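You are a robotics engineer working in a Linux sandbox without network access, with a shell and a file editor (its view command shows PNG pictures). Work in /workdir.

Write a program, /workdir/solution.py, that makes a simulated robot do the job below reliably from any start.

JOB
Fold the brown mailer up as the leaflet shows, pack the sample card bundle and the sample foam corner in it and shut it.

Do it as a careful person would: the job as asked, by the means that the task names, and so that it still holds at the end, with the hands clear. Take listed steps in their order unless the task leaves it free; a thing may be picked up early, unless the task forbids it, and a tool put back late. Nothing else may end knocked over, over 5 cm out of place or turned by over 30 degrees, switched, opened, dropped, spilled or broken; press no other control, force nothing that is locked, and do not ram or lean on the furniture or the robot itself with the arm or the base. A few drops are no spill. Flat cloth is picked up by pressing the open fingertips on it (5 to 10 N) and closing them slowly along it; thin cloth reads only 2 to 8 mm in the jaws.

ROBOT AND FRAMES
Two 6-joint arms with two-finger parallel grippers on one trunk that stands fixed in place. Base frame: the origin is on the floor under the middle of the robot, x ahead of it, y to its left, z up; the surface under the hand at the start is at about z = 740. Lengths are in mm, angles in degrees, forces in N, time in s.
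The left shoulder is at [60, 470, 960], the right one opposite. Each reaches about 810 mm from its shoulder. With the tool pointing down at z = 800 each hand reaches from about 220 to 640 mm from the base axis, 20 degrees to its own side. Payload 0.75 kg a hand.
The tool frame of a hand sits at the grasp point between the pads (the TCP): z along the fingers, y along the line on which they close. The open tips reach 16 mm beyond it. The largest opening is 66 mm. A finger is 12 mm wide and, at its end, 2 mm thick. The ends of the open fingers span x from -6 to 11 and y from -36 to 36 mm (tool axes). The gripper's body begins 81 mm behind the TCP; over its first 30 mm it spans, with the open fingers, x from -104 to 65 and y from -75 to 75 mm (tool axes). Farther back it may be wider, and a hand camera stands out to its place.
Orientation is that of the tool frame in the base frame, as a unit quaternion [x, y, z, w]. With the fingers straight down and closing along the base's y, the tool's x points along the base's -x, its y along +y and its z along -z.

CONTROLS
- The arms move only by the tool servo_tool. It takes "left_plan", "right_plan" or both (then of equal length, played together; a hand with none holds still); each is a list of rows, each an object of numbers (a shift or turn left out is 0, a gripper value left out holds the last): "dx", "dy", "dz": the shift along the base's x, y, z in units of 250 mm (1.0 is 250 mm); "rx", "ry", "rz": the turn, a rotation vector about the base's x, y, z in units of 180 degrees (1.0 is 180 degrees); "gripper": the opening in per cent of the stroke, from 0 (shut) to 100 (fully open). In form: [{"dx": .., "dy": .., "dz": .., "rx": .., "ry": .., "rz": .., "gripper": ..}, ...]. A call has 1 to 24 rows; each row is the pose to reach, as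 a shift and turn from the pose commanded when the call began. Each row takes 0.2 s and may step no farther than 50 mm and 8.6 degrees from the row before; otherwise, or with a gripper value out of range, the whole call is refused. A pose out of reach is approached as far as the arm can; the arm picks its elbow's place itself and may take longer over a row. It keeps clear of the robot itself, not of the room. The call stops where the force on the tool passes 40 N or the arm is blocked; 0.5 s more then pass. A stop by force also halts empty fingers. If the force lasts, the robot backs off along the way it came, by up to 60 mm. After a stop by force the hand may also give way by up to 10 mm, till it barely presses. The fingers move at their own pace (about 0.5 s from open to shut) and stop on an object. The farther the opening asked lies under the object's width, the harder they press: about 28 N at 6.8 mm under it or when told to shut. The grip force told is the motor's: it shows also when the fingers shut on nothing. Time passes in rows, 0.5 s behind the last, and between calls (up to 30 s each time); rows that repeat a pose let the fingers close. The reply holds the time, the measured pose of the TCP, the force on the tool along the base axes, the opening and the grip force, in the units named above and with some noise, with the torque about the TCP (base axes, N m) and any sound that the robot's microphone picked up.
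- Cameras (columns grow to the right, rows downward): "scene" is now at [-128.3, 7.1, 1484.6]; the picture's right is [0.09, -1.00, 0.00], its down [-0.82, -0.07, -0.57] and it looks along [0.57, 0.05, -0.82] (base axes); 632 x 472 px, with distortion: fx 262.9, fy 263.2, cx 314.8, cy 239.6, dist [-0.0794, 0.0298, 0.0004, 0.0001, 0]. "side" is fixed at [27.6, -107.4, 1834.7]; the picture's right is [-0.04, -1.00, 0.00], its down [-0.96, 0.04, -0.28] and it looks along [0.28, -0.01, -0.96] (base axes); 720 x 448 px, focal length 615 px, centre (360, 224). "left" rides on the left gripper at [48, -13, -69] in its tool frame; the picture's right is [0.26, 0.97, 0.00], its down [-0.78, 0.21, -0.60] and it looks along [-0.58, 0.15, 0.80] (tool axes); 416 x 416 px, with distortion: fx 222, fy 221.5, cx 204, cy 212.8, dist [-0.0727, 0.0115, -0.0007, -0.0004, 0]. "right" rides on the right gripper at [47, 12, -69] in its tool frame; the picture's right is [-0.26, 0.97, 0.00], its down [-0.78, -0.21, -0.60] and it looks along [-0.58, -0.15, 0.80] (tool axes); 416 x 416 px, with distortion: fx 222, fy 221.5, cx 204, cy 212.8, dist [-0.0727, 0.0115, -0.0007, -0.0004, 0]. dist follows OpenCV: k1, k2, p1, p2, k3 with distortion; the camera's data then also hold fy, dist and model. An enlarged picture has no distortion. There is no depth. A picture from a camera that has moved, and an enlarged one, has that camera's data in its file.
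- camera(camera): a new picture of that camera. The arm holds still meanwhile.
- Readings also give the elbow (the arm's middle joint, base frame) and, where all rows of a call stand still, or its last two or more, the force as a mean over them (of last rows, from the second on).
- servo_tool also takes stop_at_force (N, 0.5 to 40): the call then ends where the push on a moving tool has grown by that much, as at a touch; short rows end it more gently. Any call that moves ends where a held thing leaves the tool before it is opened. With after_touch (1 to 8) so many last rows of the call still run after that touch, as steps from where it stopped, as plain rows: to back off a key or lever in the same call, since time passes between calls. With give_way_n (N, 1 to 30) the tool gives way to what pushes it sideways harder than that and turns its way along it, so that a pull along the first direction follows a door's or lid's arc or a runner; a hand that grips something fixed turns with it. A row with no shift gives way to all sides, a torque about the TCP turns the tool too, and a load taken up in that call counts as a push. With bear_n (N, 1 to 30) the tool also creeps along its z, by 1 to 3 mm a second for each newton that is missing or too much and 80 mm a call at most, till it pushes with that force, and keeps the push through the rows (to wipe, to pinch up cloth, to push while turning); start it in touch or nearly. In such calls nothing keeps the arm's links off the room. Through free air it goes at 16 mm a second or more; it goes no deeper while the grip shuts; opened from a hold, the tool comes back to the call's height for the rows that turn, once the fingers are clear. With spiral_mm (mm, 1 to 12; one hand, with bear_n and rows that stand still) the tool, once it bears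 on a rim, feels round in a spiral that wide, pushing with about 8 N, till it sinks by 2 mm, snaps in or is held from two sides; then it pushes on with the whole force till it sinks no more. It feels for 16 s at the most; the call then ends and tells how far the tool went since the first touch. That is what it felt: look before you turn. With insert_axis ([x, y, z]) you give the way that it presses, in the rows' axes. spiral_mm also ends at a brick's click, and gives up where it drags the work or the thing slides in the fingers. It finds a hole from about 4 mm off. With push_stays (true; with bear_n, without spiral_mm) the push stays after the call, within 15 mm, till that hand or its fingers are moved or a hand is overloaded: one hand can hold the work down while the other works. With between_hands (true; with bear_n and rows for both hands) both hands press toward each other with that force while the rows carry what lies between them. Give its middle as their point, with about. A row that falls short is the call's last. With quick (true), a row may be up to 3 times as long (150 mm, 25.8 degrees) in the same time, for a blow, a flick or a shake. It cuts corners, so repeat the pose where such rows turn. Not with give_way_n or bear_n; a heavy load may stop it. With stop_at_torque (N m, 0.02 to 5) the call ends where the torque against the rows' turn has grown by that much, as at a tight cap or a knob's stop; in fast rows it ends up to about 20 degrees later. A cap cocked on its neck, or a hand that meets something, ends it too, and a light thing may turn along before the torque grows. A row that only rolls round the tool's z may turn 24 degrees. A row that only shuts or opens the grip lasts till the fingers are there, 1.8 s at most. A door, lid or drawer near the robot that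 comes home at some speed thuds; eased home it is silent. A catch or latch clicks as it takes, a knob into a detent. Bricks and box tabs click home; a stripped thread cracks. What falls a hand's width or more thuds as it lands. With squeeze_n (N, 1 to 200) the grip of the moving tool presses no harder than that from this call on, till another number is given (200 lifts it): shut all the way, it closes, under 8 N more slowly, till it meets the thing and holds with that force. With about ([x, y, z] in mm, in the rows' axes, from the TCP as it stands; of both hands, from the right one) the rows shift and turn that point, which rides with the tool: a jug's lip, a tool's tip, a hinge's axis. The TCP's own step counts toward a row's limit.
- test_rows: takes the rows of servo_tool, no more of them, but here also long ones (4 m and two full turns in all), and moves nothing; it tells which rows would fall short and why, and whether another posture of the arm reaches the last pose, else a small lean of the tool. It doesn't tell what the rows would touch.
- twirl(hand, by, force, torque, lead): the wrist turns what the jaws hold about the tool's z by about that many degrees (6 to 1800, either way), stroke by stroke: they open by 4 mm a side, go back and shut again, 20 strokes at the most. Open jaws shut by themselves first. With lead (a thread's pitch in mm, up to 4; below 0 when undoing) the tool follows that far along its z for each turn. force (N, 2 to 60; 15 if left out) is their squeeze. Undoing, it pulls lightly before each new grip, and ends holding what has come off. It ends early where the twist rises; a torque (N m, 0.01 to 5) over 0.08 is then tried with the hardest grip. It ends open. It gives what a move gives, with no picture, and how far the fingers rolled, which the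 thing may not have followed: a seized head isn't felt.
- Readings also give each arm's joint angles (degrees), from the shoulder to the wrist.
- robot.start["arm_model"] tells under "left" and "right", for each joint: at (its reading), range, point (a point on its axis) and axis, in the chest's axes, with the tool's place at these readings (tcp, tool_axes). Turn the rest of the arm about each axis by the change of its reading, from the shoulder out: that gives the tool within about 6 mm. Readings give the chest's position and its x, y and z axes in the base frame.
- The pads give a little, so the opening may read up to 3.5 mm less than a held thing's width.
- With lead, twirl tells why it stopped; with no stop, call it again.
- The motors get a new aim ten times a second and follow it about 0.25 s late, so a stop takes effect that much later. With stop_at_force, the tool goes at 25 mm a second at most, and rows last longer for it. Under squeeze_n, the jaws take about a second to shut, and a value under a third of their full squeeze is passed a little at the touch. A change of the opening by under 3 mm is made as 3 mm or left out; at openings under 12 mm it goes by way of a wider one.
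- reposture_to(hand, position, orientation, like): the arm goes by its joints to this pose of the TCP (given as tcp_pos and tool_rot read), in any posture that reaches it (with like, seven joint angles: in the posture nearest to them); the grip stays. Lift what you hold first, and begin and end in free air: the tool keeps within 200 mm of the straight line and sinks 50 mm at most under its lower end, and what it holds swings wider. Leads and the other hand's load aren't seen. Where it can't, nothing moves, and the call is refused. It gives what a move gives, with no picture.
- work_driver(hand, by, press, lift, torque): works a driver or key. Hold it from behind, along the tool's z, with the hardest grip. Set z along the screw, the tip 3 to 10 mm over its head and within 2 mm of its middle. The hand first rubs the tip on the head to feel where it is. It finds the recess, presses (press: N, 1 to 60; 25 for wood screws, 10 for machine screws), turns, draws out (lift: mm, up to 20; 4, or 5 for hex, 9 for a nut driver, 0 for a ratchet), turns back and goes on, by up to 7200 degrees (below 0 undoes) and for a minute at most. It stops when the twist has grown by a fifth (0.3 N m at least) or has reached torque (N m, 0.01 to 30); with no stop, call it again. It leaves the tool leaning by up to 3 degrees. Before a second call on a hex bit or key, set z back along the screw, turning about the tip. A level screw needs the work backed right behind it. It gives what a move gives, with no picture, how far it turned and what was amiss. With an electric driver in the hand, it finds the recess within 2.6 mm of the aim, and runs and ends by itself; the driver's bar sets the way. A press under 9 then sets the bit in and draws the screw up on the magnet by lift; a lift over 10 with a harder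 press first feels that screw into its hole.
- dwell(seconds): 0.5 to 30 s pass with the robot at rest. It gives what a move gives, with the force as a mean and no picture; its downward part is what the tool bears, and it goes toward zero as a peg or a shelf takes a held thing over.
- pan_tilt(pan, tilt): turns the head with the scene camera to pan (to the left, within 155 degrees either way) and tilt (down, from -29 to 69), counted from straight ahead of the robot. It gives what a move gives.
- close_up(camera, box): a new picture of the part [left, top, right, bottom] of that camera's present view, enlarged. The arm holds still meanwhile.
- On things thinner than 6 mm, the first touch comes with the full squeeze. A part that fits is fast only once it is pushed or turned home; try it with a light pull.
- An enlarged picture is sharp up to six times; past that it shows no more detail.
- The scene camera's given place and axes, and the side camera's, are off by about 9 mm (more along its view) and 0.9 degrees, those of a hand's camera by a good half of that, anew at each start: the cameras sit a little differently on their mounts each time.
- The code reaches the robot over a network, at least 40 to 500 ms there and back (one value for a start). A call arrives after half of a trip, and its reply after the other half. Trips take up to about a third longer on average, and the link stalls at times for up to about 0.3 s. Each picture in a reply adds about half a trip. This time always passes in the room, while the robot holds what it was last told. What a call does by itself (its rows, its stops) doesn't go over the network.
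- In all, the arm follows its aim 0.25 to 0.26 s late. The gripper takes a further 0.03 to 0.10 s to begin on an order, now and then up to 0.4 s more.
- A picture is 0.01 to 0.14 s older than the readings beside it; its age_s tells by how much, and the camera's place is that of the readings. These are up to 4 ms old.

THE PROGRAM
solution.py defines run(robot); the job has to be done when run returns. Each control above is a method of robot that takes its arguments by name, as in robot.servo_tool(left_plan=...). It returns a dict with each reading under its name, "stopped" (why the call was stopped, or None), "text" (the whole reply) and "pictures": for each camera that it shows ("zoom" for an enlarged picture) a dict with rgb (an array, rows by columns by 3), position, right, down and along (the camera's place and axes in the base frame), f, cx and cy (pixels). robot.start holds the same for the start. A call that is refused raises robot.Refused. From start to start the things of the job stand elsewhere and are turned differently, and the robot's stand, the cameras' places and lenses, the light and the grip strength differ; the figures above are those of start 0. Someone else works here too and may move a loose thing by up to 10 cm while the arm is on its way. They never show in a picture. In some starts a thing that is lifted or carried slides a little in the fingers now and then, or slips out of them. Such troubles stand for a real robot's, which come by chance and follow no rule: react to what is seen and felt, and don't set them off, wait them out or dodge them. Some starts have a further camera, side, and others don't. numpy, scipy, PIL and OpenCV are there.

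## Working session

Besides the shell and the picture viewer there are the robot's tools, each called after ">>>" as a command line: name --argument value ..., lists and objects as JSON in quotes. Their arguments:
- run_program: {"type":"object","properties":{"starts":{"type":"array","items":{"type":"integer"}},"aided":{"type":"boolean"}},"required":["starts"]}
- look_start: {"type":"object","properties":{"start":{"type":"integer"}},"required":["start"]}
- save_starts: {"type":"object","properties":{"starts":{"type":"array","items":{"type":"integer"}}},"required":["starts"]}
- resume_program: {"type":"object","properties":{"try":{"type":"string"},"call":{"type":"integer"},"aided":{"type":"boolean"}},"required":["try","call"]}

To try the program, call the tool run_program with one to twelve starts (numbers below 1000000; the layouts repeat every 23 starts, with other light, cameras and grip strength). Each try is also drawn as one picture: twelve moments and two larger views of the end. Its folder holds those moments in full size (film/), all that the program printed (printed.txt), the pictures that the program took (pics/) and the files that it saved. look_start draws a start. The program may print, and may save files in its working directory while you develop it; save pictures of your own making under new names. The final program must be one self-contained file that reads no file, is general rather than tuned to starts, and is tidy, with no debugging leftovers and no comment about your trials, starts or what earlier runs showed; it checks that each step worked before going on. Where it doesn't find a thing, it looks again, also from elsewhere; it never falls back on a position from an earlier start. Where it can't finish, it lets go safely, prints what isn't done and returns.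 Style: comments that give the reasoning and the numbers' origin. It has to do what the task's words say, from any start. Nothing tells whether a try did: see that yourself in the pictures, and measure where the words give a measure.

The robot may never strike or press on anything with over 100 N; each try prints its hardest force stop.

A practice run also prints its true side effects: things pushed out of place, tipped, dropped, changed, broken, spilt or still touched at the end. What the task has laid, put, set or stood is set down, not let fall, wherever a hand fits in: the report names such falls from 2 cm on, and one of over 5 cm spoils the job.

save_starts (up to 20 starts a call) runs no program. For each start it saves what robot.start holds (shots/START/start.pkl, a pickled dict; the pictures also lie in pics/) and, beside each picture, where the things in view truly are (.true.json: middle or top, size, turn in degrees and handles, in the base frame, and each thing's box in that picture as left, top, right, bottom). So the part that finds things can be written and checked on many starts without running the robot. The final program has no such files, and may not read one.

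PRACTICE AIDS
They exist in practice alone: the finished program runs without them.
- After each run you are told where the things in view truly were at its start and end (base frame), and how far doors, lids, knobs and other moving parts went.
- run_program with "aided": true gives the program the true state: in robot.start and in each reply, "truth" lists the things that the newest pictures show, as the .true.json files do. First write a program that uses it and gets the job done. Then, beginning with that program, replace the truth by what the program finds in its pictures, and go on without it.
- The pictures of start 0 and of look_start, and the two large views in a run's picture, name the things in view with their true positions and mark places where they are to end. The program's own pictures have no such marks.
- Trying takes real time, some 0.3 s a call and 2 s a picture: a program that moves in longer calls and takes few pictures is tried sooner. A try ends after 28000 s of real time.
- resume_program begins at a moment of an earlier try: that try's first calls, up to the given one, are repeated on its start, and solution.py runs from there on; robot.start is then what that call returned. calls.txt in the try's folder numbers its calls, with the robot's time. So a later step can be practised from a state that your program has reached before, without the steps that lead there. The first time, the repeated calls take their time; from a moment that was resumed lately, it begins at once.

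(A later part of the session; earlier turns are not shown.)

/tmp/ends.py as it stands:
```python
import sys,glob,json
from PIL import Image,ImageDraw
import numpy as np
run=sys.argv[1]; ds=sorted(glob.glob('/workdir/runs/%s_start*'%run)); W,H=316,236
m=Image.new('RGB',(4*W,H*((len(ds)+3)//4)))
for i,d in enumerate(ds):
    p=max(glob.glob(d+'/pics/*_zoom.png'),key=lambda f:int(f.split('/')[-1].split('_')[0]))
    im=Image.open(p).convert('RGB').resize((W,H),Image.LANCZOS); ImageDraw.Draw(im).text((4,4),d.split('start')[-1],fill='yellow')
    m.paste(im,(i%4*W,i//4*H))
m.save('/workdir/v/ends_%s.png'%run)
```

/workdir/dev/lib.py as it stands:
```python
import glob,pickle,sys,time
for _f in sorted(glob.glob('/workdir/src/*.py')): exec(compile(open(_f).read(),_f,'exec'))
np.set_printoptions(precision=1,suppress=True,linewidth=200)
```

```bash
cd /workdir; cat /tmp/m2.py; cat dev/r1.py; cat dev/ed.py
```

```text
from lib import *
for run,n0 in (('141_start10',672),('140_start3',590)):
  L=pickle.load(open('/workdir/runs/%s/log.pkl'%run,'rb')); seen=0
  for k,p in L:
    if k in HANDS and p['n']>n0 and seen<8:
        seen+=1
        pos,ax,(P,R)=p['mounts'][k]; v=View(p).at(P+R@pos,R@ax); strip=seen in(1,2,5,6)
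        out=[]
        for name in PACKING:
            for looks in (np.asarray,hues):
                t=find_thing(v,name,np.array([210 if strip else 430,P[1],0]),(70 if strip else 200,240),looks=looks)
                out.append('%s %d %d %d %.2f'%(name[0],*t.middle[:2],wrap(t.yaw),t.match))
        print(run,k,'strip' if strip else 'fwd',round(P[1]),' | '.join(out))
from go import *
def drop_over(j, name='card bundle', dx=0):
    """dev: lets the thing fall from the carrying height, as a slip would."""
    carry = j.carry; state = {'n': 0}
    def c(n, ways, step=25):
        if n == name and state['n'] == 0 and len(ways) == 2 and ways[0].p[2] > 60:
            state['n'] = 1; h = PACKING[n][0]
            w = Way(ways[1].p + j.mailer.axes @ [dx, 0, 0], ways[1].R)
            carry(n, [ways[0], w]); j.shift(h, 0 * UP, OPEN, free=False); j.shift(h, 0 * UP, 0, free=False)
            j.stopped = 'left the tool'; j.note('over'); return False
        return carry(n, ways, step)
    j.carry = c
def t1(robot, ck):
    def setup(j):
        drop_over(j)
        def both():
            j.place(j.for_box); name = 'card bundle'
            t = j.pack(name, j.for_box); j.note('over')
            h, width, squeeze, grips = PACKING[name]
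            g = min(grips, key=lambda g: abs(wrap(t.yaw - j.mailer.yaw - g.turn)))
            j.go(h, j.grip_way(t, g, LEAN, 90, width + 7))
            j.settle(h, j.grip_way(t, g, LEAN, 24, width + 7), 1.0)
            j.touch(h, j.grip_way(t, g, LEAN, 0)); j.note('over')
            j.touch(h, j.grip_way(t, g, LEAN, 0, 0), squeeze_n=squeeze); j.note('over')
            goal = j.in_box(name, g.place, g.turn)
            j.carry(name, [j.grip_way(t, g, LEAN, 12), j.grip_way(goal, g, LEAN, 12)]); j.note('over')
            print(j.set_down(goal, g, LEAN, width + 7)); j.shift(h, 75 * UP, step=20); j.note('over')
            j.lift_off(h)
        j.pack_both = both
    go(robot, ck, 'packed', 'packed', cheat=False, setup=setup)
def t2(robot, ck, drops, last='packed'):
    def setup(j):
        for name, dx in drops: drop_over(j, name, dx)
    go(robot, ck, 'packed', last, cheat=False, setup=setup)
def t3(robot, ck, kind):
    """dev: the first attempt at shutting is botched, with the flap outside the front wall."""
    def setup(j):
        real = j.shut_lid; n = [0]
        def botched(hand):
            n[0] += 1
            if n[0] > 1: return real(hand)
            spot, at = functools.partial(lid_spot, hand), functools.partial(j.lid_way, hand)
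            j.swing(**{hand: at(spot(0, 0, -30) + [0, 30, 110], -5, 0, False)})
            j.go(hand, at(spot(0, 0, -30) + [0, 22, 0], -15, 0, False), step=20)
            j.follow(hand, *[at(spot(a, 0, -30), -15, 0, False) for a in range(5, kind + 1, 10)])
            j.note('botched')
            j.shift(hand, [0, 30, 90], step=10, free=False)
            j.shift(OTHER[hand], [SIDE[hand] * -8, 0, 4], step=4, free=False)
            j.shift(OTHER[hand], [SIDE[hand] * -50, 0, 25], step=15)
        j.shut_lid = botched
    go(robot, ck, 'shut', 'shut', cheat=False, setup=setup)
def t4(robot):
    """dev: the first looks fail, so that the head is turned and the hands' cameras search."""
    def setup(j):
        cal = j.calibrate; n = [0]
        def calibrate():
            n[0] += 1
            return n[0] > 2 + (robot.start['head pan, tilt'][0] > 0) and cal()
        j.calibrate = calibrate
        gl = j.glances; done = set()
        def glances(name):
            key = name, bool(j.mailer.boxed); first = key not in done; done.add(key)
            for k, t in enumerate(gl(name)):
                if first and k < 2: scene = t; t = Thing(name, 0, 0, 0, 0.0)
                elif first: print('  hand search', name, k, t.middle - scene.middle, round(wrap(t.yaw - scene.yaw)), round(t.match, 2))
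                yield t
        j.glances = glances
    go(robot, cheat=False, setup=setup, notes=False)
def truth_of(j, name):
    j.close_up(np.array([[x, y, 0] for x in (200, 700) for y in (-520, 520)]))
    return [(t['centre'][:2], t['yaw']) for t in j.robot.truth or [] if t['name'] == 'sample ' + name]
def verbose(j):
    gl = j.glances
    def glances(name):
        for k, t in enumerate(gl(name)):
            print('  glance', name[:4], k, t.middle[:2], round(t.yaw), round(t.match, 2), [(x['centre'][:2], x['yaw']) for x in j.robot.truth or [] if x['name'] == 'sample ' + name])
            yield t
    j.glances = glances
def shove(j, name, x, y, yaw):
    """dev: lays a thing 70 mm before a place and pushes it there toward the deck."""
    hand, _, _, grips = PACKING[name]; t = j.find(name); goal = Thing(name, 310, y, yaw)
    turned = [Grip(g.spot[:2], g.place, g.turn + 180) for g in grips]
    m, g, lean = max(((j.haul(t, goal, g, l)[0], g, l) for g in grips + turned for l in (LEAN, 0.6, -0.3)), key=lambda o: o[0])
    print('shove', name, m, j.bring(t, goal, g, lean)); j.lift_off(hand)
    ends = goal.world([(*e, THICK) for e in ENDS[name]]); start = ends[ends[:, 0].argmax()]; end = start + [x - 310, 0, 0]
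    stops = (start + 100 * UP, 0), (start + 10 * UP, 0), (start, 6), (end, 6), (end + [25, 0, 25], 0), (end + [60, 0, 100], 0)
    turns = [aim(yawed(side) @ [0.7, 0, -1], yawed(c) @ [1, 0, 0]) for side in (135, 180, 225) for c in range(0, 360, 60)]
    ways = max(([Way(p - R @ TIP, R, 0, -f * UP) for p, f in stops] for R in turns), key=lambda w: j.comfort(hand, w))
    j.swing(**{hand: ways[0]}); j.go(hand, ways[1]); j.press(hand, ways[2]); j.touch(hand, ways[3], step=9); j.go(hand, *ways[4:], free=False, step=15); j.lift_off(hand)
def t5(robot, ck, places):
    def setup(j):
        both = j.pack_both
        def f():
            for name, p in zip(PACKING, places): shove(j, name, *p)
            check(j, 'shoved'); verbose(j); both()
        j.pack_both = f
    go(robot, ck, 'packed', 'packed', cheat=False, setup=setup)
def sub(p,old,new):
    p='/workdir/'+p; s=open(p).read(); assert s.count(old)==1,(p,old,s.count(old)); open(p,'w').write(s.replace(old,new))
def span(p,a,b,new):
    p='/workdir/'+p; s=open(p).read(); i=s.index(a); k=s.index(b,i) if b else len(s); open(p,'w').write(s[:i]+new+s[k:])
A,B,C,D,E,F,G,H,I,J=['src/'+n+'.py' for n in 'a_geom b_model c_vision d_arm e_find f_cell g_hands h_fold i_pack j_job'.split()]
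```

```bash
cd /workdir; cat src/e_find.py; cat src/i_pack.py
```

```text
# ---------------------------------------------------------------- finding things
TABLE_TINT = -0.082                  # how brown the table top is in white light
DECK_X, DECK_Z = 185, 93             # front edge and top of the robot's own deck
THICK = 17.0                         # height of both things to be packed
BLUE, CARD, WHITE = (85, 110, 140), (170, 135, 90), (215, 215, 210)


def table_map(view, image, xs, ys, height=0.0):
    """An image of the view laid out on a level plane: rows follow xs, columns follow ys."""
    grid = np.stack([*np.meshgrid(xs, ys, indexing='ij'), np.full((len(xs), len(ys)), height)], -1)
    pixels = view.project(grid)
    return sample(image, pixels) * (view.inside(pixels) if image.ndim == 2 else view.inside(pixels)[..., None])


def white_balance(view):
    """Gains for red, green and blue that take out a camera's colour cast, judged by the blue table top."""
    tint = np.percentile(table_map(view, view.brown, np.arange(250, 550, 5), np.arange(-350, 350, 5)), 25)
    change = (TABLE_TINT - tint) / 0.57              # red and blue make up 0.57 of brown's denominator
    return 1 + change, 1, 1 - change


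def search_mailer(view, guess, turns, reach):
    """Coarse place of the mailer: its silhouette is slid and turned over a map of brown (+1) and not brown (-1)."""
    cell, half = 4.0, 100
    count = int(reach / cell) + half
    xs, ys = (middle + cell * np.arange(-count, count + 1) for middle in (guess.x, guess.y))
    evidence = table_map(view, view.evidence(), xs, ys)
    evidence[xs < DECK_X + 30] = 0                   # the deck hides the near part
    best, rim = (-np.inf, None), np.ones((9, 9), np.uint8)
    for turn in turns:
        shape = np.zeros((2 * half + 1, 2 * half + 1), np.uint8)
        for outline in Mailer(guess.x, guess.y, guess.yaw + turn, guess.folds).outlines():
            rays = outline - view.position
            corners = (view.position - rays * view.position[2] / rays[:, 2:])[:, :2] - [guess.x, guess.y]
            cv2.fillPoly(shape, [np.round(corners[:, ::-1] / cell + half).astype(np.int32)], 1)
        # A rim of the opposite sign keeps the shape from settling inside something larger, such as the door.
        weights = 2.0 * shape - cv2.dilate(shape, rim)
        if guess.boxed:                              # neither the contents nor the lid count
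            toward_lid = cell * np.tensordot(yawed(guess.yaw + turn)[:2, 1], np.indices(shape.shape) - half, 1)
            weights = (weights - cv2.erode(shape, rim)) * (toward_lid < 60)
            weights /= np.abs(weights).sum()
        scores = cv2.matchTemplate(evidence, weights.astype(np.float32), cv2.TM_CCORR)
        _, score, _, (column, row) = cv2.minMaxLoc(scores)
        if score > best[0]:
            best = (score, Mailer(xs[row + half], ys[column + half], wrap(guess.yaw + turn), guess.folds))
    return best[1]


def fit_mailer(view, guess, folds=None, slack=10.0):
    """Fits the place (off by about slack mm) and the creases in folds (name: expected error) to a view."""
    folds = folds or {}

    def changed(x):
        return Mailer(guess.x + x[0], guess.y + x[1], guess.yaw + x[2],
                      guess.folds | {name: guess.folds[name] + d for name, d in zip(folds, x[3:])})

    reaches = [max(4, round(slack * view.scale(guess) * k)) for k in (2, 2, 1.2, 0.7)] + [4, 4]
    return changed(fit_outline(lambda x: (view, changed(x)), [slack, slack, slack / 3, *folds.values()], reaches)[0])


def fit_scene_camera(view, blank):
    """The shift and turn of the scene camera, whose mount is off by about 9 mm and a degree, that fit the blank."""
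    return fit_outline(lambda x: (view.moved(x), blank), [12] * 3 + [0.02] * 3, (30, 30, 20, 12, 8, 5, 4))


def fit_lid(views, box):
    """The folds of the lid and of what hangs on it whose silhouettes agree best with some views: coarse, then fine."""
    maps = [view.evidence() / view.scale(box) ** 2 for view in views]

    def merit(mailer):
        """In mm^2; where the pictures cannot tell, 2 mm^2 for each degree keep a fold as expected."""
        agreed = sum(float((view.covered(mailer.outlines()) * evidence).sum()) for view, evidence in zip(views, maps))
        return agreed - 2 * sum(abs(mailer.folds[name] - box.folds[name]) for name in carried('lid')[1:])

    best = box
    for lids, flaps in ((range(-12, 91, 6), range(0, 106, 15)), (range(-4, 5, 2), range(-10, 11, 5))):
        lid, flap = (0, 0) if best is box else (best.folds['lid'], best.folds['flap'])
        best = max((best.but({'lid': min(lid + a, 91), 'flap': flap + b}) for a in lids for b in flaps), key=merit)
        for wing in ('left wing', 'right wing'):
            best = max((best.but({wing: angle}) for angle in (box.folds[wing], *range(-20, 71, 10))), key=merit)
    return best


def hull_of(mask, least):
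    """Convex outline, as rows and columns, of those patches of a map that have at least so many cells."""
    patches = cv2.findContours(cv2.morphologyEx(mask.astype(np.uint8), cv2.MORPH_OPEN, np.ones((3, 3), np.uint8)),
                               cv2.RETR_EXTERNAL, cv2.CHAIN_APPROX_SIMPLE)[0]
    patches = [patch for patch in patches if cv2.contourArea(patch) > least]
    return cv2.convexHull(np.vstack(patches))[:, 0, ::-1].copy() if patches else np.zeros((1, 2), np.int32)


def depth_in(outline, points):
    """How far each point lies inside a polygon (below zero: outside)."""
    outline, points = np.asarray(outline, np.float32), np.atleast_2d(points)[:, :2]
    return np.array([cv2.pointPolygonTest(outline, (float(x), float(y)), True) for x, y in points])


# The gripper's rail, its two cameras, the wrist and the roots of the fingers, each as the least and the greatest
# corner of a box in the tool frame.
HAND_BOXES = np.array([[(-25, -77, -110), (25, 77, -81)], [(30, -30, -105), (68, 30, -62)],
                       [(-104, -23, -150), (-25, 23, -95)], [(-30, -30, -220), (30, 30, -110)],
                       [(-18, -20, -81), (23, 20, -30)]], float)
HAND_CORNERS = np.array([corner for box in HAND_BOXES for corner in itertools.product(*box.T)])
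# The outside of a finger, a wedge that stands 27 mm out from its pad at the root.
FINGER_RIM = np.array([(2.5 + side * half, y, z) for half, y, z in ((6, 2, 16), (24, 27, -42), (29, 27, -57))
                       for side in (-1, 1)])


def off_hand(way, points):
    """Least distance of some points from the body of a hand."""
    local = ((points - way.p) @ way.R)[:, None]
    return np.linalg.norm(np.maximum(HAND_BOXES[:, 0] - local, local - HAND_BOXES[:, 1]).clip(0), axis=2).min()


class Room:
    """The table top and the leaflet that stands on it, as outlines from above."""

    def __init__(self, view, blank):
        cell, origin = 5.0, np.array([180.0, -800.0])
        xs, ys = origin[0] + cell * np.arange(160), origin[1] + cell * np.arange(320)
        brown, robot = table_map(view, view.brown, xs, ys), table_map(view, view.robot, xs, ys)
        blue = brown < 0.55 * TABLE_TINT
        table = cv2.boxPoints(cv2.minAreaRect(hull_of(blue, 400)))
        bare = cv2.fillConvexPoly(np.zeros(blue.shape, np.uint8), np.int32(table[:, ::-1]), 1)
        for outline in blank.outlines():
            corners = (outline[:, :2] - origin) / cell
            cv2.fillPoly(bare, [np.int32(corners[:, ::-1].round())], 0)
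        # The leaflet is what covers the table without being blue or brown and is larger than the foam corner.
        white = (cv2.erode(bare, np.ones((9, 9))) > 0) & (np.abs(brown - 0.035) < 0.06) & (robot < 0.5)
        self.table, self.leaflet = origin + cell * table, origin + cell * hull_of(white & (xs > 250)[:, None], 250)

    def off_leaflet(self, points):
        """Distance of points from the leaflet, which leans back by a fifth of its height."""
        points = np.atleast_2d(points)
        away = points[:, :2] / np.linalg.norm(points[:, :2], axis=1, keepdims=True)
        return -depth_in(self.leaflet, points[:, :2] - 0.2 * points[:, 2:] * away).max()

    def clearance(self, way):
        """How far a hand stays from the leaflet and from the robot's deck."""
        corners, spare = way.p + HAND_CORNERS @ way.R.T, 0
        if way.opening:                              # open fingers stand out, and a last look may yet shift the grip
            fingers = [(FINGER_RIM + [0, way.opening / 2, 0]) * [1, side, 1] for side in (-1, 1)]
            corners, spare = np.vstack([corners, way.p + np.vstack(fingers) @ way.R.T]), 6
        return min(self.off_leaflet(corners), (corners[:, ::2] - [DECK_X, DECK_Z]).max(1).min() - spare)

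    def misfit(self, view, mailer):
        """The area in cm^2, within 45 mm of the mailer's silhouette, where picture and model clearly disagree."""
        scale, shape = view.scale(mailer), view.covered(mailer.outlines())
        table, leaflet = (view.covered([outline @ np.eye(2, 3)]) for outline in (self.table, self.leaflet))
        outside, inside = (cv2.distanceTransform(mask, cv2.DIST_L2, 3) / scale for mask in (1 - shape, shape))
        extra = (outside > 5) & (outside < 45) & (table > leaflet) & (view.brown > 0.09)
        missing = (inside > 5) & (view.brown < 0.5 * TABLE_TINT)
        return ((extra | missing) & (view.robot < 0.1)).sum() / (10 * scale) ** 2


def block(x0, x1, y0, y1):
    return np.array([(x0, y0), (x1, y0), (x1, y1), (x0, y1)], float)


# Each thing from above, as coloured blocks: brown cards with two white bands, and a white L.
LOOKS = {'card bundle': [(block(-25, 25, -45, 45), (160, 110, 55)), (block(-26.5, 26.5, 12.3, 30.5), WHITE),
                         (block(-26.5, 26.5, -18.2, 0), WHITE)],
         'foam corner': [(block(-35, 35, -35, -11), WHITE), (block(-35, -11, -35, 35), WHITE)]}


class Thing:
    """One of the things to be packed, where it lies, and how well the picture matched it (1 at best)."""

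    def __init__(self, name, x, y, yaw, match=1.0):
        self.name, self.middle, self.yaw, self.match = name, np.array([x, y, 0.0]), yaw, match

    def world(self, point):
        return np.asarray(point, float) @ yawed(self.yaw).T + self.middle

    def corners(self):
        flat = np.vstack([corners for corners, _ in LOOKS[self.name]])
        return self.world(np.c_[flat, np.zeros(len(flat))])


def hues(rgb):
    """How brown a picture is, with just a little of how bright: this hardly changes in the hand's own shadow."""
    bright = rgb.sum(2) + 60
    return np.dstack([(rgb[..., 0] - rgb[..., 2]) / bright, 0.07 * np.log(bright)])


def match_thing(view, name, near, reach, cell, yaws, top=THICK, ground=BLUE, looks=np.asarray):
    """Slides and turns a drawing of the thing over a map of the plane of its top face, and compares their looks."""
    half = int(62 / cell)                            # the bundle's half diagonal and a rim of 10 mm
    counts = [int(r / cell) + half for r in reach]
    xs, ys = (middle + cell * np.arange(-count, count + 1) for middle, count in zip(near, counts))
    scale = view.data['f'] / np.linalg.norm(view.position - [*near[:2], top])
    image = table_map(view, cv2.GaussianBlur(view.rgb, (0, 0), max(0.3, 0.4 * cell * scale)), xs, ys, top)
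    # The deck hides a row if the line of sight passes behind its front edge, at its underside or at its top.
    past = np.min([xs + (view.position[0] - xs) * (z - top) / (view.position[2] - top) for z in (40, DECK_Z)], 0)
    seen = (table_map(view, 1 - view.robot, xs, ys, top) > 0.5) & (past > DECK_X)[:, None]
    best = Thing(name, *near[:2], 0, 0.0)
    if seen.mean() < 0.2:
        return best
    image = looks(np.where(seen[..., None], image, np.median(image[seen], 0)))
    foot = (view.position - near)[:2] * THICK / (view.position[2] - top + THICK)     # where its darker sides show
    for yaw in yaws:
        drawing = np.full((2 * half + 1, 2 * half + 1, 3), ground, np.uint8)
        for shade, shifts in ((0.55, (0, foot)), (1, (0,))):
            for corners, colour in LOOKS[name]:
                points = np.vstack([corners @ yawed(yaw)[:2, :2].T + shift for shift in shifts]) / cell + half
                hull = cv2.convexHull(np.round(16 * points[:, ::-1]).astype(np.int32))
                cv2.fillConvexPoly(drawing, hull, [shade * c for c in colour], cv2.LINE_AA, 4)
        drawing = looks(cv2.GaussianBlur(drawing.astype(np.float32), (0, 0), 0.8))
        scores = cv2.matchTemplate(image, drawing, cv2.TM_CCOEFF_NORMED)
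        _, score, _, (column, row) = cv2.minMaxLoc(np.nan_to_num(scores))
        if score > best.match:
            best = Thing(name, xs[row + half], ys[column + half], yaw, score)
    return best


def find_thing(view, name, near, reach, **options):
    """The best match within reach (along x and y) of a point: to 3 mm and 8 degrees, then to 1 mm and 1.5 degrees."""
    thing = match_thing(view, name, near, reach, 3, range(0, 360, 8), **options)
    return match_thing(view, name, thing.middle, (9, 9), 1, thing.yaw + np.arange(-9, 9.1, 1.5), **options)


def finger_corner(side, width):
    """The corner of a finger end that stands out farthest in the hand's picture, in the tool frame."""
    return np.array([6.5, side * (width / 2 + 0.9), 17.3])


def find_finger_corner(view, guess, side):
    """The outermost point of the black finger near the expected pixel, to a quarter of a pixel."""
    (x, y), half = np.round(guess).astype(int), 36
    patch = cv2.resize(view.bright[y - half:y + half, x - half:x + half], None, fx=4, fy=4)
    dark = (patch < 0.45 * np.percentile(patch, [5, 75]).sum()).astype(np.uint8)
    count, labels, stats, _ = cv2.connectedComponentsWithStats(dark)
    if count < 2:
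        return guess
    rows, columns = np.nonzero(labels == 1 + stats[1:, cv2.CC_STAT_AREA].argmax())
    i = (-rows - side * 0.5 * columns).argmax()
    return (np.array([columns[i], rows[i]]) + 0.5) / 4 - 0.5 + [x - half, y - half]
# ---------------------------------------------------------------- packing
class Grip:
    """A way to take a thing and lay it in the box: the spot gripped, in the thing's own frame, and where it goes."""

    def __init__(self, spot, place, turn):
        self.spot, self.place, self.turn = np.array([*spot, 0.0]), place, turn

    def axes(self, lean):
        """In the box the fingers close along X, and the hand leans forward to keep its camera off the lid."""
        return yawed(-self.turn) @ aim([0, lean, -1], [0, 1, 0])


LEAN = 0.28                          # tangent of that lean
# For each thing: its hand, the width gripped, the squeeze (foam dents from 7 N on) and the two grips that fit the box,
# whose floor is 168 by 110 mm. The foam corner is taken by one of its legs.
PACKING = {'card bundle': ('left', 52, 14, [Grip((0, 0), (-24, 0), 0), Grip((0, 0), (-24, 0), 180)]),
           'foam corner': ('right', 24, 7, [Grip((-23, 10), (36, -7), 0), Grip((10, -23), (36, 6), -90)])}
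# Spots on top of each thing, 12 mm in from its corners.
ENDS = {'card bundle': list(itertools.product((-13, 13), (-33, 33))), 'foam corner': [(-23, 23), (-23, -23), (23, -23)]}
< truncated lines 257-287 >
... 290], aim([lean, 0, -1], [-1, 0, 0]), OPEN)})
                view = self.hand_view(hand)
                self.rest(hand)
                yield find_thing(view, name, np.array([middle, y, 0]), (reach, 240))

    def find(self, name):
        return next((thing for thing in self.glances(name) if thing.match > SURE), None)

    @staticmethod
    def grip_way(thing, grip, lean, lift, opening=None, push=(0, 0, 0)):
        """With no lift, the finger ends are 4 mm over the table, so they just clear the box's floor too."""
        R = yawed(thing.yaw) @ grip.axes(lean)
        return Way(thing.world(grip.spot) + (4 + lift) * UP - R @ TIP, R, opening, push)

    def approach(self, thing, grip, lean):
        """The hand comes down over the thing's middle, from where no finger hides it from the camera."""
        above = Grip((0, 0), grip.place, grip.turn)
        return [self.grip_way(thing, above, lean, lift, OPEN) for lift in (130, 60)]

    def haul(self, thing, goal, grip, lean):
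        """The easiest way from one place of a thing to another, 14 mm over the table: its margin and its poses.

        The thing may be turned either way round, and evenly or mostly toward the end.
        """
        hand, shift, options = PACKING[thing.name][0], goal.middle - thing.middle, []
        short = wrap(goal.yaw - thing.yaw)
        first = self.approach(thing, grip, lean) + [self.grip_way(thing, grip, lean, lift, OPEN) for lift in (40, 0)]
        for turn, delay in itertools.product((short, short - 360 * np.sign(short)), (1, 2.5)):
            count = int(max(abs(turn) / 8, np.linalg.norm(shift) / 30, 2))
            places = [Thing(thing.name, *(thing.middle + part * shift)[:2], thing.yaw + turn * part ** delay)
                      for part in np.linspace(0, 1, count + 1)]
            ways = [self.grip_way(place, grip, lean, 14) for place in places]
            margin = self.comfort(hand, first + ways)
            options.append((margin - abs(turn) / 60 - delay / 2, ways))
        return max(options, key=lambda option: option[0])

    def holds(self, name):
        """Whether the jaws' opening fits the thing; foam may be squashed to less than half."""
        hand, width = PACKING[name][:2]
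        return 0.4 * width < self.arm[hand].width < width + 5

    def pick(self, thing, grip, lean):
        """Grips a thing on the table after a last look from the hand; False if it has gone or is not in the jaws."""
        hand, width, squeeze, _ = PACKING[thing.name]
        high, low = self.approach(thing, grip, lean)
        self.swing(**{hand: high})
        self.go(hand, low)
        seen = find_thing(self.hand_view(hand), thing.name, thing.middle, (30, 30), looks=hues)
        turn = wrap(seen.yaw - thing.yaw, 180 if thing.name == 'card bundle' else 360)
        self.say('pick', thing.name, seen.middle - thing.middle, turn, seen.match)
        if seen.match < LIKELY or np.linalg.norm(seen.middle - thing.middle) > 20 or abs(turn) > 15:
            return False
        thing.middle, thing.yaw = seen.middle, thing.yaw + turn
        self.go(hand, self.grip_way(thing, grip, lean, 40))
        self.settle(hand, self.grip_way(thing, grip, lean, 22, min(OPEN, width + 22)), 1.2)
        self.touch(hand, self.grip_way(thing, grip, lean, 0))
        self.touch(hand, self.grip_way(thing, grip, lean, 0, 0), squeeze_n=squeeze)
        self.say('gripped', self.arm[hand].width, self.where(hand))
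        return self.holds(thing.name)

    def carry(self, name, ways, step=25):
        """Takes a thing along; False if it has left the jaws or has met something. A little sliding does no harm."""
        hand = PACKING[name][0]
        for _ in range(3):
            arrived = self.go(hand, *ways, step=step, free=False, carrying=True)
            if arrived or not self.holds(name) or 'left the tool' not in self.stopped:
                return arrived and self.holds(name)
            ways = ways[np.argmin([np.linalg.norm(way.p - self.arm[hand].pose()[0]) for way in ways]):]
        return False

    def set_down(self, thing, grip, lean, opening):
        """Lowers what the hand holds onto the table or the box's floor and opens; False if it did not get there."""
        hand = PACKING[thing.name][0]
        self.carry(thing.name, [self.grip_way(thing, grip, lean, 2, push=-2 * UP)], 9)
        self.say('down', self.arm[hand].width, self.where(hand))
        if self.where(hand)[2] > THICK + 2:          # it stands on something
            return False
        self.shift(hand, 0 * UP, opening, free=False)
        self.shift(hand, 25 * UP, free=False, step=9, squeeze_n=200)
        return True

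    def bring(self, thing, goal, grip, lean):
        """Carries a thing low over the table, where a slip is no fall, and lays it down; True if it got there."""
        return (self.pick(thing, grip, lean) and self.carry(thing.name, self.haul(thing, goal, grip, lean)[1])
                and self.set_down(goal, grip, lean, OPEN))

    def lift_off(self, hand):
        """Straight up from whatever the hand did, sideways out from before the lid, and to rest."""
        if self.where(hand)[2] < 100:
            self.shift(hand, 3 * UP, OPEN, free=False, squeeze_n=200)
            self.shift(hand, (115 - self.where(hand)[2]) * UP, free=False, step=20)
        if self.mailer.boxed and abs(self.where(hand)[0]) < 200 and self.where(hand)[1] < HALF_Y:
            self.shift(hand, [0, min(-50 - self.where(hand)[1], 0), 10])
            self.shift(hand, [SIDE[hand] * 240 - self.where(hand)[0], 0, 0])
        self.rest(hand)

    def free_spots(self, thing, keep_off):
        """The nearest few spots on the thing's side of the table that are clear of some points and of the leaflet."""
        s = -SIDE[PACKING[thing.name][0]]
        spots = np.array([(x, s * y, 0) for x in range(290, 600, 40) for y in range(200, 520, 40)], float)
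        # The thing reaches 52 mm from its middle; the rest of each gap is room for the hand.
        room = np.array([min(np.linalg.norm((keep_off - spot)[:, :2], axis=1).min() - 105,
                             self.room.off_leaflet(spot) - 120, depth_in(self.room.table, spot)[0] - 65, 0)
                         for spot in spots])
        handy = np.array([380, s * 400, 0])          # before its arm's shoulder
        cost = np.linalg.norm(spots - thing.middle, axis=1) + np.linalg.norm(spots - handy, axis=1) - 10 * room
        return spots[np.argsort(cost)[:4], :2]

    def slide(self, thing, goal):
        """Draws a thing 80 mm toward a place with the fingertips on its top, which needs no set turn of the hand."""
        hand, onward = PACKING[thing.name][0], unit(goal.middle - thing.middle)
        # Drawn by its leading end, a thing follows straight; by the deck, that is the end which stands out.
        ends = thing.world([(*end, THICK) for end in ENDS[thing.name]])
        start = ends[np.argmax(ends @ onward - 10 * np.maximum(DECK_X + 25 - ends[:, 0], 0))]
        end = start + 80 * onward
        # The hand leans by 31 degrees, to any side; the last number of each stop is the push in N.
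        stops = (start + 100 * UP, 0), (start + 10 * UP, 0), (start, 6), (end, 6), (end + 70 * UP, 0)
        turns = [aim(yawed(side) @ [0.6, 0, -1], yawed(camera) @ [1, 0, 0])
                 for side in range(0, 360, 45) for camera in range(0, 360, 60)]
        ways = max(([Way(point - R @ TIP, R, 0, -force * UP) for point, force in stops] for R in turns),
                   key=lambda ways: self.comfort(hand, ways))
        self.say('slide', thing.name, self.comfort(hand, ways))
        if self.comfort(hand, ways) < -8:
            raise Failed(f'the {thing.name} is out of reach')
        self.swing(**{hand: ways[0]})
        self.go(hand, ways[1])
        self.press(hand, ways[2])
        self.touch(hand, ways[3], step=9)
        self.let_go(hand)

    def park(self, thing, keep_off):
        """Lays a thing on the handiest free spot, turned so that it is easy to take again; False if it lies so now."""
        hand, _, _, grips = PACKING[thing.name]
        # On the open table the hand may also be turned by half a turn and lean either way.
        turned = [Grip(grip.spot[:2], grip.place, grip.turn + 180) for grip in grips]
        # For the next grip the hand's camera will point forward and outward, 60 degrees from where it does in the box.
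        goals = [Thing(thing.name, *spot, grip.turn - 90 - 60 * SIDE[hand])
                 for spot in self.free_spots(thing, keep_off) for grip in grips]
        options = []
        for lean, goal, grip in itertools.product((LEAN, 0.6, -0.3), goals, grips + turned):
            options.append((self.haul(thing, goal, grip, lean)[0], goal, grip, lean))
            if options[-1][0] > 8:
                break
        margin, goal, grip, lean = max(options, key=lambda option: option[0])
        self.say('park', thing.name, margin, goal.middle, lean)
        if np.linalg.norm(goal.middle - thing.middle) < 15 and abs(wrap(goal.yaw - thing.yaw)) < 15:
            return False
        if margin > -5:
            self.bring(thing, goal, grip, lean)
        else:
            self.slide(thing, goal)
        self.lift_off(hand)
        return True

    def put_aside(self, name, keep_off):
        """Moves a thing if it lies within 40 mm of where the mailer will be; on a crowded table less must do."""
        for gap in (40, 8, 8, 8, 8, 8):
            thing = self.find(name)
            if thing is None:
                raise Failed(f'the {name} was not found')
            clear = np.linalg.norm((keep_off[:, None] - thing.corners())[..., :2], axis=2).min() > gap
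            if clear or not self.park(thing, keep_off):
                return
        raise Failed(f'the {name} could not be put out of the way')

    def in_box(self, name, place, turn):
        """A thing as it would lie at a place given in the mailer's frame."""
        return Thing(name, *self.mailer.world([*place, 0])[:2], self.mailer.yaw + turn)

    def load(self, thing, station):
        """One attempt to lay a thing in the box, which belongs at the station; True if it was let go there."""
        name = thing.name
        hand, width, _, grips = PACKING[name]
        # With the grip 205 mm from the box's middle, the hand's body stays clear of the wall and of the lid's wing.
        stops = [(self.in_box(name, ([SIDE[hand] * 205, 0, 0] - yawed(grip.turn) @ grip.spot)[:2], grip.turn), grip)
                 for grip in grips]
        margin, beside, grip = max(((self.haul(thing, *stop, LEAN)[0], *stop) for stop in stops),
                                   key=lambda option: option[0])
        self.say('load', name, margin)
        crowded = np.abs(self.mailer.local(thing.corners())[:, 0]).min() < HALF_X + 35
        if crowded:                                  # no finger fits between the two, so the box is slid off it
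            box = self.mailer
            self.drag(Mailer(box.x, box.y + 60 * np.sign(box.y - thing.middle[1]), box.yaw))
        busy = station.world([[x, y, 0] for x in (-230, 0, 230) for y in (-60, 60)])
        if (crowded or margin < -5) and self.park(thing, busy):
            return False
        # A thing may slide in the jaws on its way, so it is gripped afresh beside the box before it goes over the wall.
        if self.bring(thing, beside, grip, LEAN) and self.pick(beside, grip, LEAN):
            self.look()
            goal = self.in_box(name, grip.place, grip.turn)
            # At this height it clears the wall's 65 mm even if it hangs by its upper edge.
            high = [self.grip_way(place, grip, LEAN, 84) for place in (beside, goal)]
            if self.carry(name, high):
                self.note('over')
                if self.set_down(goal, grip, LEAN, width + 7):
                    self.shift(hand, 75 * UP, step=20)
                    return True
            if self.holds(name):                     # something is in the way: back to the table, so that nothing falls
                self.shift(hand, max(90 - self.where(hand)[2], 0) * UP, free=False)
                if self.carry(name, high[:1]):
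                    self.set_down(beside, grip, LEAN, OPEN)
        self.lift_off(hand)
        return False

    def inspect(self, name):
        """Looks for a thing in the box with its hand's camera, coming from the front to stay off the lid."""
        hand = PACKING[name][0]
        s, R = SIDE[hand], aim([0, LEAN, -1], [0, 1, 0])
        if abs(self.where(hand)[0]) > 100:
            self.swing(**{hand: self.way([s * 230, -50, 115], R, OPEN)})
            self.go(hand, self.way([s * 20, -50, 115], R))
        self.go(hand, self.way([s * 20, -12, 105], R, OPEN))
        thing = find_thing(self.hand_view(hand), name, self.mailer.world([0, 0, 0]), (66, 66),
                           top=THICK + BOARD, ground=CARD, looks=hues)
        self.say('inspected', self.mailer.local(thing.middle), wrap(thing.yaw - self.mailer.yaw), thing.match)
        return thing

    def is_inside(self, thing):
        """The walls' inner faces are 84 and 55 mm from the middle; the picture may be 7 mm off."""
        return thing.match > LIKELY and (np.abs(self.mailer.local(thing.corners())[:, :2]) < [92, 62]).all()

    def pack(self, name, station):
        """Gets a thing into the box, which belongs at the station, and returns it as seen there from the hand."""
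        laid = False
        for _ in range(9):
            self.look()
            self.place(station, 25)
            thing = self.find(name)
            if thing and not self.is_inside(thing):
                laid = self.load(thing, station)
                if not laid:
                    continue
            thing = self.inspect(name)
            if self.is_inside(thing):
                if not laid:
                    self.fallen.append(name)
                return thing
            self.lift_off(PACKING[name][0])
        raise Failed(f'the {name} is not in the box')

    def push_left(self, thing, end, limit):
        """Pushes a thing in the box with the shut fingertips up to X = end, until its middle is seen left of limit."""
        def at(x, z):
            return self.way([x, np.clip(Y, -8, 3), z], aim([0, LEAN, -1], [0, 1, 0]), 0)

        hand = PACKING[thing.name][0]
        for _ in range(3):
            # The fingers come down beside the bundle, or between the foam's legs.
            spot = thing.world([8, 8, 0]) if hand == 'right' else thing.middle + self.mailer.axes @ [42, 0, 0]
            X, Y, _ = self.mailer.local(spot)
            self.go(hand, at(X, 100), at(X, 30))
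            self.touch(hand, at(X, 9), at(end, 9))
            self.note('pushed')
            self.touch(hand, at(end + 8, 12))
            self.go(hand, at(end + 8, 110))
            thing = self.inspect(thing.name)
            if not self.is_inside(thing) or self.mailer.local(thing.middle)[0] < limit:
                return
```

```bash
cd /workdir; cat src/i_pack.py | sed -n 1,200p; cat dev/go.py
```

```text
# ---------------------------------------------------------------- packing
class Grip:
    """A way to take a thing and lay it in the box: the spot gripped, in the thing's own frame, and where it goes."""

    def __init__(self, spot, place, turn):
        self.spot, self.place, self.turn = np.array([*spot, 0.0]), place, turn

    def axes(self, lean):
        """In the box the fingers close along X, and the hand leans forward to keep its camera off the lid."""
        return yawed(-self.turn) @ aim([0, lean, -1], [0, 1, 0])


LEAN = 0.28                          # tangent of that lean
# For each thing: its hand, the width gripped, the squeeze (foam dents from 7 N on) and the two grips that fit the box,
# whose floor is 168 by 110 mm. The foam corner is taken by one of its legs.
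PACKING = {'card bundle': ('left', 52, 14, [Grip((0, 0), (-24, 0), 0), Grip((0, 0), (-24, 0), 180)]),
           'foam corner': ('right', 24, 7, [Grip((-23, 10), (36, -7), 0), Grip((10, -23), (36, 6), -90)])}
# Spots on top of each thing, 12 mm in from its corners.
ENDS = {'card bundle': list(itertools.product((-13, 13), (-33, 33))), 'foam corner': [(-23, 23), (-23, -23), (23, -23)]}
SURE = 0.66                          # a picture of the thing matches better than this; anything else matches worse
LIKELY = 0.55                        # enough close by, where the fingers hide a part and nothing else is in question


class Packer(Folder):
    """Finds the card bundle and the foam corner, moves them out of the way and lays them in the box."""

    def __init__(self, robot):
        super().__init__(robot)
        self.fallen = []                 # the things that got into the box by a fall

    def glances(self, name):
        """The best match for a thing in one look after another.

        First the scene camera looks over the whole table and then closely at the best match, a second time with the
        arms standing aside. After that the hands' cameras look down on each part of the table in turn, beginning with
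        the strip that the deck hides from the scene camera.
        """
        for _ in range(2):
            view = self.close_up(np.array([[x, y, 0] for x in (220, 700) for y in (-520, 520)]))
            near = find_thing(view, name, np.array([450, 0, 0]), (230, 540)).middle
            view = self.close_up(near + [[x, y, 0] for x in (-90, 90) for y in (-90, 90)])
            yield find_thing(view, name, near, (21, 21))
            self.swing(**{hand: Way(REST[hand] + [-40, -130 * SIDE[hand], 60], DOWN) for hand in HANDS})
        self.rest(*HANDS)
        # For each part: the hand's x and its forward lean, and the middle and the reach in x of what it then sees.
        parts = (340, -0.45, 210, 70), (300, 0, 430, 200)
        for hand in (PACKING[name][0], OTHER[PACKING[name][0]]):
            for (x, lean, middle, reach), y in itertools.product(parts, -SIDE[hand] * np.array([420, 200])):
                # The fingers stay over the upright lid's 235 mm.
                self.swing(**{hand: Way([x, y, 290], aim([lean, 0, -1], [-1, 0, 0]), OPEN)})
                view = self.hand_view(hand)
                self.rest(hand)
                yield find_thing(view, name, np.array([middle, y, 0]), (reach, 240))

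    def find(self, name):
        return next((thing for thing in self.glances(name) if thing.match > SURE), None)

    @staticmethod
    def grip_way(thing, grip, lean, lift, opening=None, push=(0, 0, 0)):
        """With no lift, the finger ends are 4 mm over the table, so they just clear the box's floor too."""
        R = yawed(thing.yaw) @ grip.axes(lean)
        return Way(thing.world(grip.spot) + (4 + lift) * UP - R @ TIP, R, opening, push)

    def approach(self, thing, grip, lean):
        """The hand comes down over the thing's middle, from where no finger hides it from the camera."""
        above = Grip((0, 0), grip.place, grip.turn)
        return [self.grip_way(thing, above, lean, lift, OPEN) for lift in (130, 60)]

    def haul(self, thing, goal, grip, lean):
        """The easiest way from one place of a thing to another, 14 mm over the table: its margin and its poses.

        The thing may be turned either way round, and evenly or mostly toward the end.
        """
        hand, shift, options = PACKING[thing.name][0], goal.middle - thing.middle, []
        short = wrap(goal.yaw - thing.yaw)
        first = self.approach(thing, grip, lean) + [self.grip_way(thing, grip, lean, lift, OPEN) for lift in (40, 0)]
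        for turn, delay in itertools.product((short, short - 360 * np.sign(short)), (1, 2.5)):
            count = int(max(abs(turn) / 8, np.linalg.norm(shift) / 30, 2))
            places = [Thing(thing.name, *(thing.middle + part * shift)[:2], thing.yaw + turn * part ** delay)
                      for part in np.linspace(0, 1, count + 1)]
            ways = [self.grip_way(place, grip, lean, 14) for place in places]
            margin = self.comfort(hand, first + ways)
            options.append((margin - abs(turn) / 60 - delay / 2, ways))
        return max(options, key=lambda option: option[0])

    def holds(self, name):
        """Whether the jaws' opening fits the thing; foam may be squashed to less than half."""
        hand, width = PACKING[name][:2]
        return 0.4 * width < self.arm[hand].width < width + 5

    def pick(self, thing, grip, lean):
        """Grips a thing on the table after a last look from the hand; False if it has gone or is not in the jaws."""
        hand, width, squeeze, _ = PACKING[thing.name]
        high, low = self.approach(thing, grip, lean)
        self.swing(**{hand: high})
        self.go(hand, low)
        seen = find_thing(self.hand_view(hand), thing.name, thing.middle, (30, 30), looks=hues)
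        turn = wrap(seen.yaw - thing.yaw, 180 if thing.name == 'card bundle' else 360)
        self.say('pick', thing.name, seen.middle - thing.middle, turn, seen.match)
        if seen.match < LIKELY or np.linalg.norm(seen.middle - thing.middle) > 20 or abs(turn) > 15:
            return False
        thing.middle, thing.yaw = seen.middle, thing.yaw + turn
        self.go(hand, self.grip_way(thing, grip, lean, 40))
        self.settle(hand, self.grip_way(thing, grip, lean, 22, min(OPEN, width + 22)), 1.2)
        self.touch(hand, self.grip_way(thing, grip, lean, 0))
        self.touch(hand, self.grip_way(thing, grip, lean, 0, 0), squeeze_n=squeeze)
        self.say('gripped', self.arm[hand].width, self.where(hand))
        return self.holds(thing.name)

    def carry(self, name, ways, step=25):
        """Takes a thing along; False if it has left the jaws or has met something. A little sliding does no harm."""
        hand = PACKING[name][0]
        for _ in range(3):
            arrived = self.go(hand, *ways, step=step, free=False, carrying=True)
            if arrived or not self.holds(name) or 'left the tool' not in self.stopped:
                return arrived and self.holds(name)
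            ways = ways[np.argmin([np.linalg.norm(way.p - self.arm[hand].pose()[0]) for way in ways]):]
        return False

    def set_down(self, thing, grip, lean, opening):
        """Lowers what the hand holds onto the table or the box's floor and opens; False if it did not get there."""
        hand = PACKING[thing.name][0]
        self.carry(thing.name, [self.grip_way(thing, grip, lean, 2, push=-2 * UP)], 9)
        self.say('down', self.arm[hand].width, self.where(hand))
        if self.where(hand)[2] > THICK + 2:          # it stands on something
            return False
        self.shift(hand, 0 * UP, opening, free=False)
        self.shift(hand, 25 * UP, free=False, step=9, squeeze_n=200)
        return True

    def bring(self, thing, goal, grip, lean):
        """Carries a thing low over the table, where a slip is no fall, and lays it down; True if it got there."""
        return (self.pick(thing, grip, lean) and self.carry(thing.name, self.haul(thing, goal, grip, lean)[1])
                and self.set_down(goal, grip, lean, OPEN))

    def lift_off(self, hand):
        """Straight up from whatever the hand did, sideways out from before the lid, and to rest."""
        if self.where(hand)[2] < 100:
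            self.shift(hand, 3 * UP, OPEN, free=False, squeeze_n=200)
            self.shift(hand, (115 - self.where(hand)[2]) * UP, free=False, step=20)
        if self.mailer.boxed and abs(self.where(hand)[0]) < 200 and self.where(hand)[1] < HALF_Y:
            self.shift(hand, [0, min(-50 - self.where(hand)[1], 0), 10])
            self.shift(hand, [SIDE[hand] * 240 - self.where(hand)[0], 0, 0])
        self.rest(hand)

    def free_spots(self, thing, keep_off):
        """The nearest few spots on the thing's side of the table that are clear of some points and of the leaflet."""
        s = -SIDE[PACKING[thing.name][0]]
        spots = np.array([(x, s * y, 0) for x in range(290, 600, 40) for y in range(200, 520, 40)], float)
        # The thing reaches 52 mm from its middle; the rest of each gap is room for the hand.
        room = np.array([min(np.linalg.norm((keep_off - spot)[:, :2], axis=1).min() - 105,
                             self.room.off_leaflet(spot) - 120, depth_in(self.room.table, spot)[0] - 65, 0)
                         for spot in spots])
        handy = np.array([380, s * 400, 0])          # before its arm's shoulder
        cost = np.linalg.norm(spots - thing.middle, axis=1) + np.linalg.norm(spots - handy, axis=1) - 10 * room
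        return spots[np.argsort(cost)[:4], :2]

    def slide(self, thing, goal):
        """Draws a thing 80 mm toward a place with the fingertips on its top, which needs no set turn of the hand."""
        hand, onward = PACKING[thing.name][0], unit(goal.middle - thing.middle)
        # Drawn by its leading end, a thing follows straight; by the deck, that is the end which stands out.
        ends = thing.world([(*end, THICK) for end in ENDS[thing.name]])
        start = ends[np.argmax(ends @ onward - 10 * np.maximum(DECK_X + 25 - ends[:, 0], 0))]
        end = start + 80 * onward
        # The hand leans by 31 degrees, to any side; the last number of each stop is the push in N.
        stops = (start + 100 * UP, 0), (start + 10 * UP, 0), (start, 6), (end, 6), (end + 70 * UP, 0)
        turns = [aim(yawed(side) @ [0.6, 0, -1], yawed(camera) @ [1, 0, 0])
                 for side in range(0, 360, 45) for camera in range(0, 360, 60)]
        ways = max(([Way(point - R @ TIP, R, 0, -force * UP) for point, force in stops] for R in turns),
                   key=lambda ways: self.comfort(hand, ways))
        self.say('slide', thing.name, self.comfort(hand, ways))
        if self.comfort(hand, ways) < -8:
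            raise Failed(f'the {thing.name} is out of reach')
        self.swing(**{hand: ways[0]})
        self.go(hand, ways[1])
        self.press(hand, ways[2])
        self.touch(hand, ways[3], step=9)
        self.let_go(hand)

    def park(self, thing, keep_off):
        """Lays a thing on the handiest free spot, turned so that it is easy to take again; False if it lies so now."""
        hand, _, _, grips = PACKING[thing.name]
        # On the open table the hand may also be turned by half a turn and lean either way.
        turned = [Grip(grip.spot[:2], grip.place, grip.turn + 180) for grip in grips]
        # For the next grip the hand's camera will point forward and outward, 60 degrees from where it does in the box.
        goals = [Thing(thing.name, *spot, grip.turn - 90 - 60 * SIDE[hand])
                 for spot in self.free_spots(thing, keep_off) for grip in grips]
        options = []
        for lean, goal, grip in itertools.product((LEAN, 0.6, -0.3), goals, grips + turned):
            options.append((self.haul(thing, goal, grip, lean)[0], goal, grip, lean))
            if options[-1][0] > 8:
                break
        margin, goal, grip, lean = max(options, key=lambda option: option[0])
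        self.say('park', thing.name, margin, goal.middle, lean)
        if np.linalg.norm(goal.middle - thing.middle) < 15 and abs(wrap(goal.yaw - thing.yaw)) < 15:
            return False
        if margin > -5:
            self.bring(thing, goal, grip, lean)
        else:
            self.slide(thing, goal)
from devjob import *
from coll import *
import traceback
def go(robot,ck=None,first=None,last=None,cheat=True,notes=True,setup=None):
    if ck: ck='/workdir/runs/%s/ck_%s.pkl'%tuple(ck.split(':'))
    j=begin(robot,Job,ck); D=getattr(j,'dry',0); j.cheat=cheat
    out=sys.stdout
    if not D: sys.stdout=open('notes.txt','w',buffering=1)
    if not notes: j.note=lambda t:0; j.foot=lambda h,t:0
    if D:
        st=int(os.environ.get('ST',12)); watch(j,os.environ.get('PAN','') or False)
        L=glob.glob('/workdir/runs/084_start%d/log.pkl'%st)
        if L: p=[p for k,p in pickle.load(open(L[0],'rb')) if p['tag']=='all'][0]; v=View(p).moved(p['scene_error'])
        else: v=View(pickle.load(open('/workdir/shots/%d/start.pkl'%st,'rb'))['pictures']['scene'])
        v=View(v.data,white_balance(v)).at(v.position,v.axes); m0=search_mailer(v,Mailer(350,0,0),range(0,360,4),260)
        j.room=Room(v,m0); T={n:find_thing(v,n,np.array([450,0,0]),(230,540)) for n in PACKING}
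        if not ck: j.mailer=m0
        j.confirm=lambda:0; j.look_among=lambda o,m:(j.look(o[0]),True)[1]; j.is_flush=lambda v:True; j.survey_lid=lambda e:drysurvey(j,e); j.find=lambda n:T[n]; j.hand_view=lambda h:0; j.holds=lambda n:True; j.say=lambda *a:(a[0] in('park','load','TROUBLE','slide')) and say(j,*a)
        import lib; lib.find_thing=lambda v,n,*a,**k:T[n]
        sd=j.set_down
        def set_down(t,*a): T[t.name]=t; return sd(t,*a)
        j.set_down=set_down
    if setup: setup(j)
    S=[(n,f) for n,_,f in j.steps()]; names=[n for n,_ in S]
    if ck and not first: first=names[names.index(ck.split('ck_')[1][:-4])+1]
    try:
        for n,f in S[names.index(first or 'cal'):names.index(last or 'shut')+1]:
            f(); check(j,n)
            if D: print('==',n)
            if n=='shut': print('DONE',file=out)
    except Failed as e: print('FAILED',e); print('FAILED',e,file=out); D or j.back_off()
    except Exception: traceback.print_exc(file=out)
    finally: sys.stdout=out; end(j)
    return j
def drysurvey(j,e):
    j.swing(right=j.way([265, -10, 300], aim([-0.15, 0, -1], [1, 0, 0]), OPEN)); j.rest('right'); f=dict(e)
    if e.get('left wing',0)>90: f['flap']=64
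    if not e: f.update(lid=4,flap=30)
    if 'flap' in e:
        j.nshut=getattr(j,'nshut',0)+1; f.update([{},dict(lid=45,flap=30),dict(lid=78,flap=92),dict(lid=90)][j.nshut])
    j.mailer=j.mailer.but(f); print('survey',f)
def guard(j):
    f=j.fold_front_ear
    def g(h):
        f(h); v=tf(j,'front',(0,-70,30),100); print('   front after ear',v,tf.__globals__['fs'](tfolds(j.robot.truth)))
        if v<74 or tfolds(j.robot.truth).get(h+' front ear',90)<60: raise Failed('front %.0f'%v)
    if not getattr(j,'dry',0): j.fold_front_ear=g
def pick_ck(robot,cks):
    """Chooses among checkpoints 'try:ck' the one whose joint readings fit robot.start."""
    def dist(c):
        r=pickle.load(open('/workdir/runs/%s/ck_%s.pkl'%tuple(c.split(':')),'rb'))['reply']
        return sum(np.abs(np.array(r[h+'_joint angles'])-robot.start[h+'_joint angles']).sum() for h in HANDS)+abs(r['time']-robot.start['time'])/10
    return min(cks,key=dist)
def multi(robot,jobs,**k):
    c=pick_ck(robot,list(jobs)); print('ck',c); return go(robot,c,*jobs[c],cheat=False,**k)
```

```bash
cd /workdir; python3 /tmp/ends.py 139; ls runs | tail -30
```

```text
130_start722
130_start723
130_start724
130_start725
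130_start726
131_start719
132_start719
133_start719
134_start3
135_start719
136_start3
137_start3
138_start16
138_start21
138_start3
138_start8
139_start805
139_start806
139_start807
139_start808
139_start809
139_start810
139_start811
139_start812
139_start813
139_start814
139_start815
139_start816
140_start3
141_start10
```

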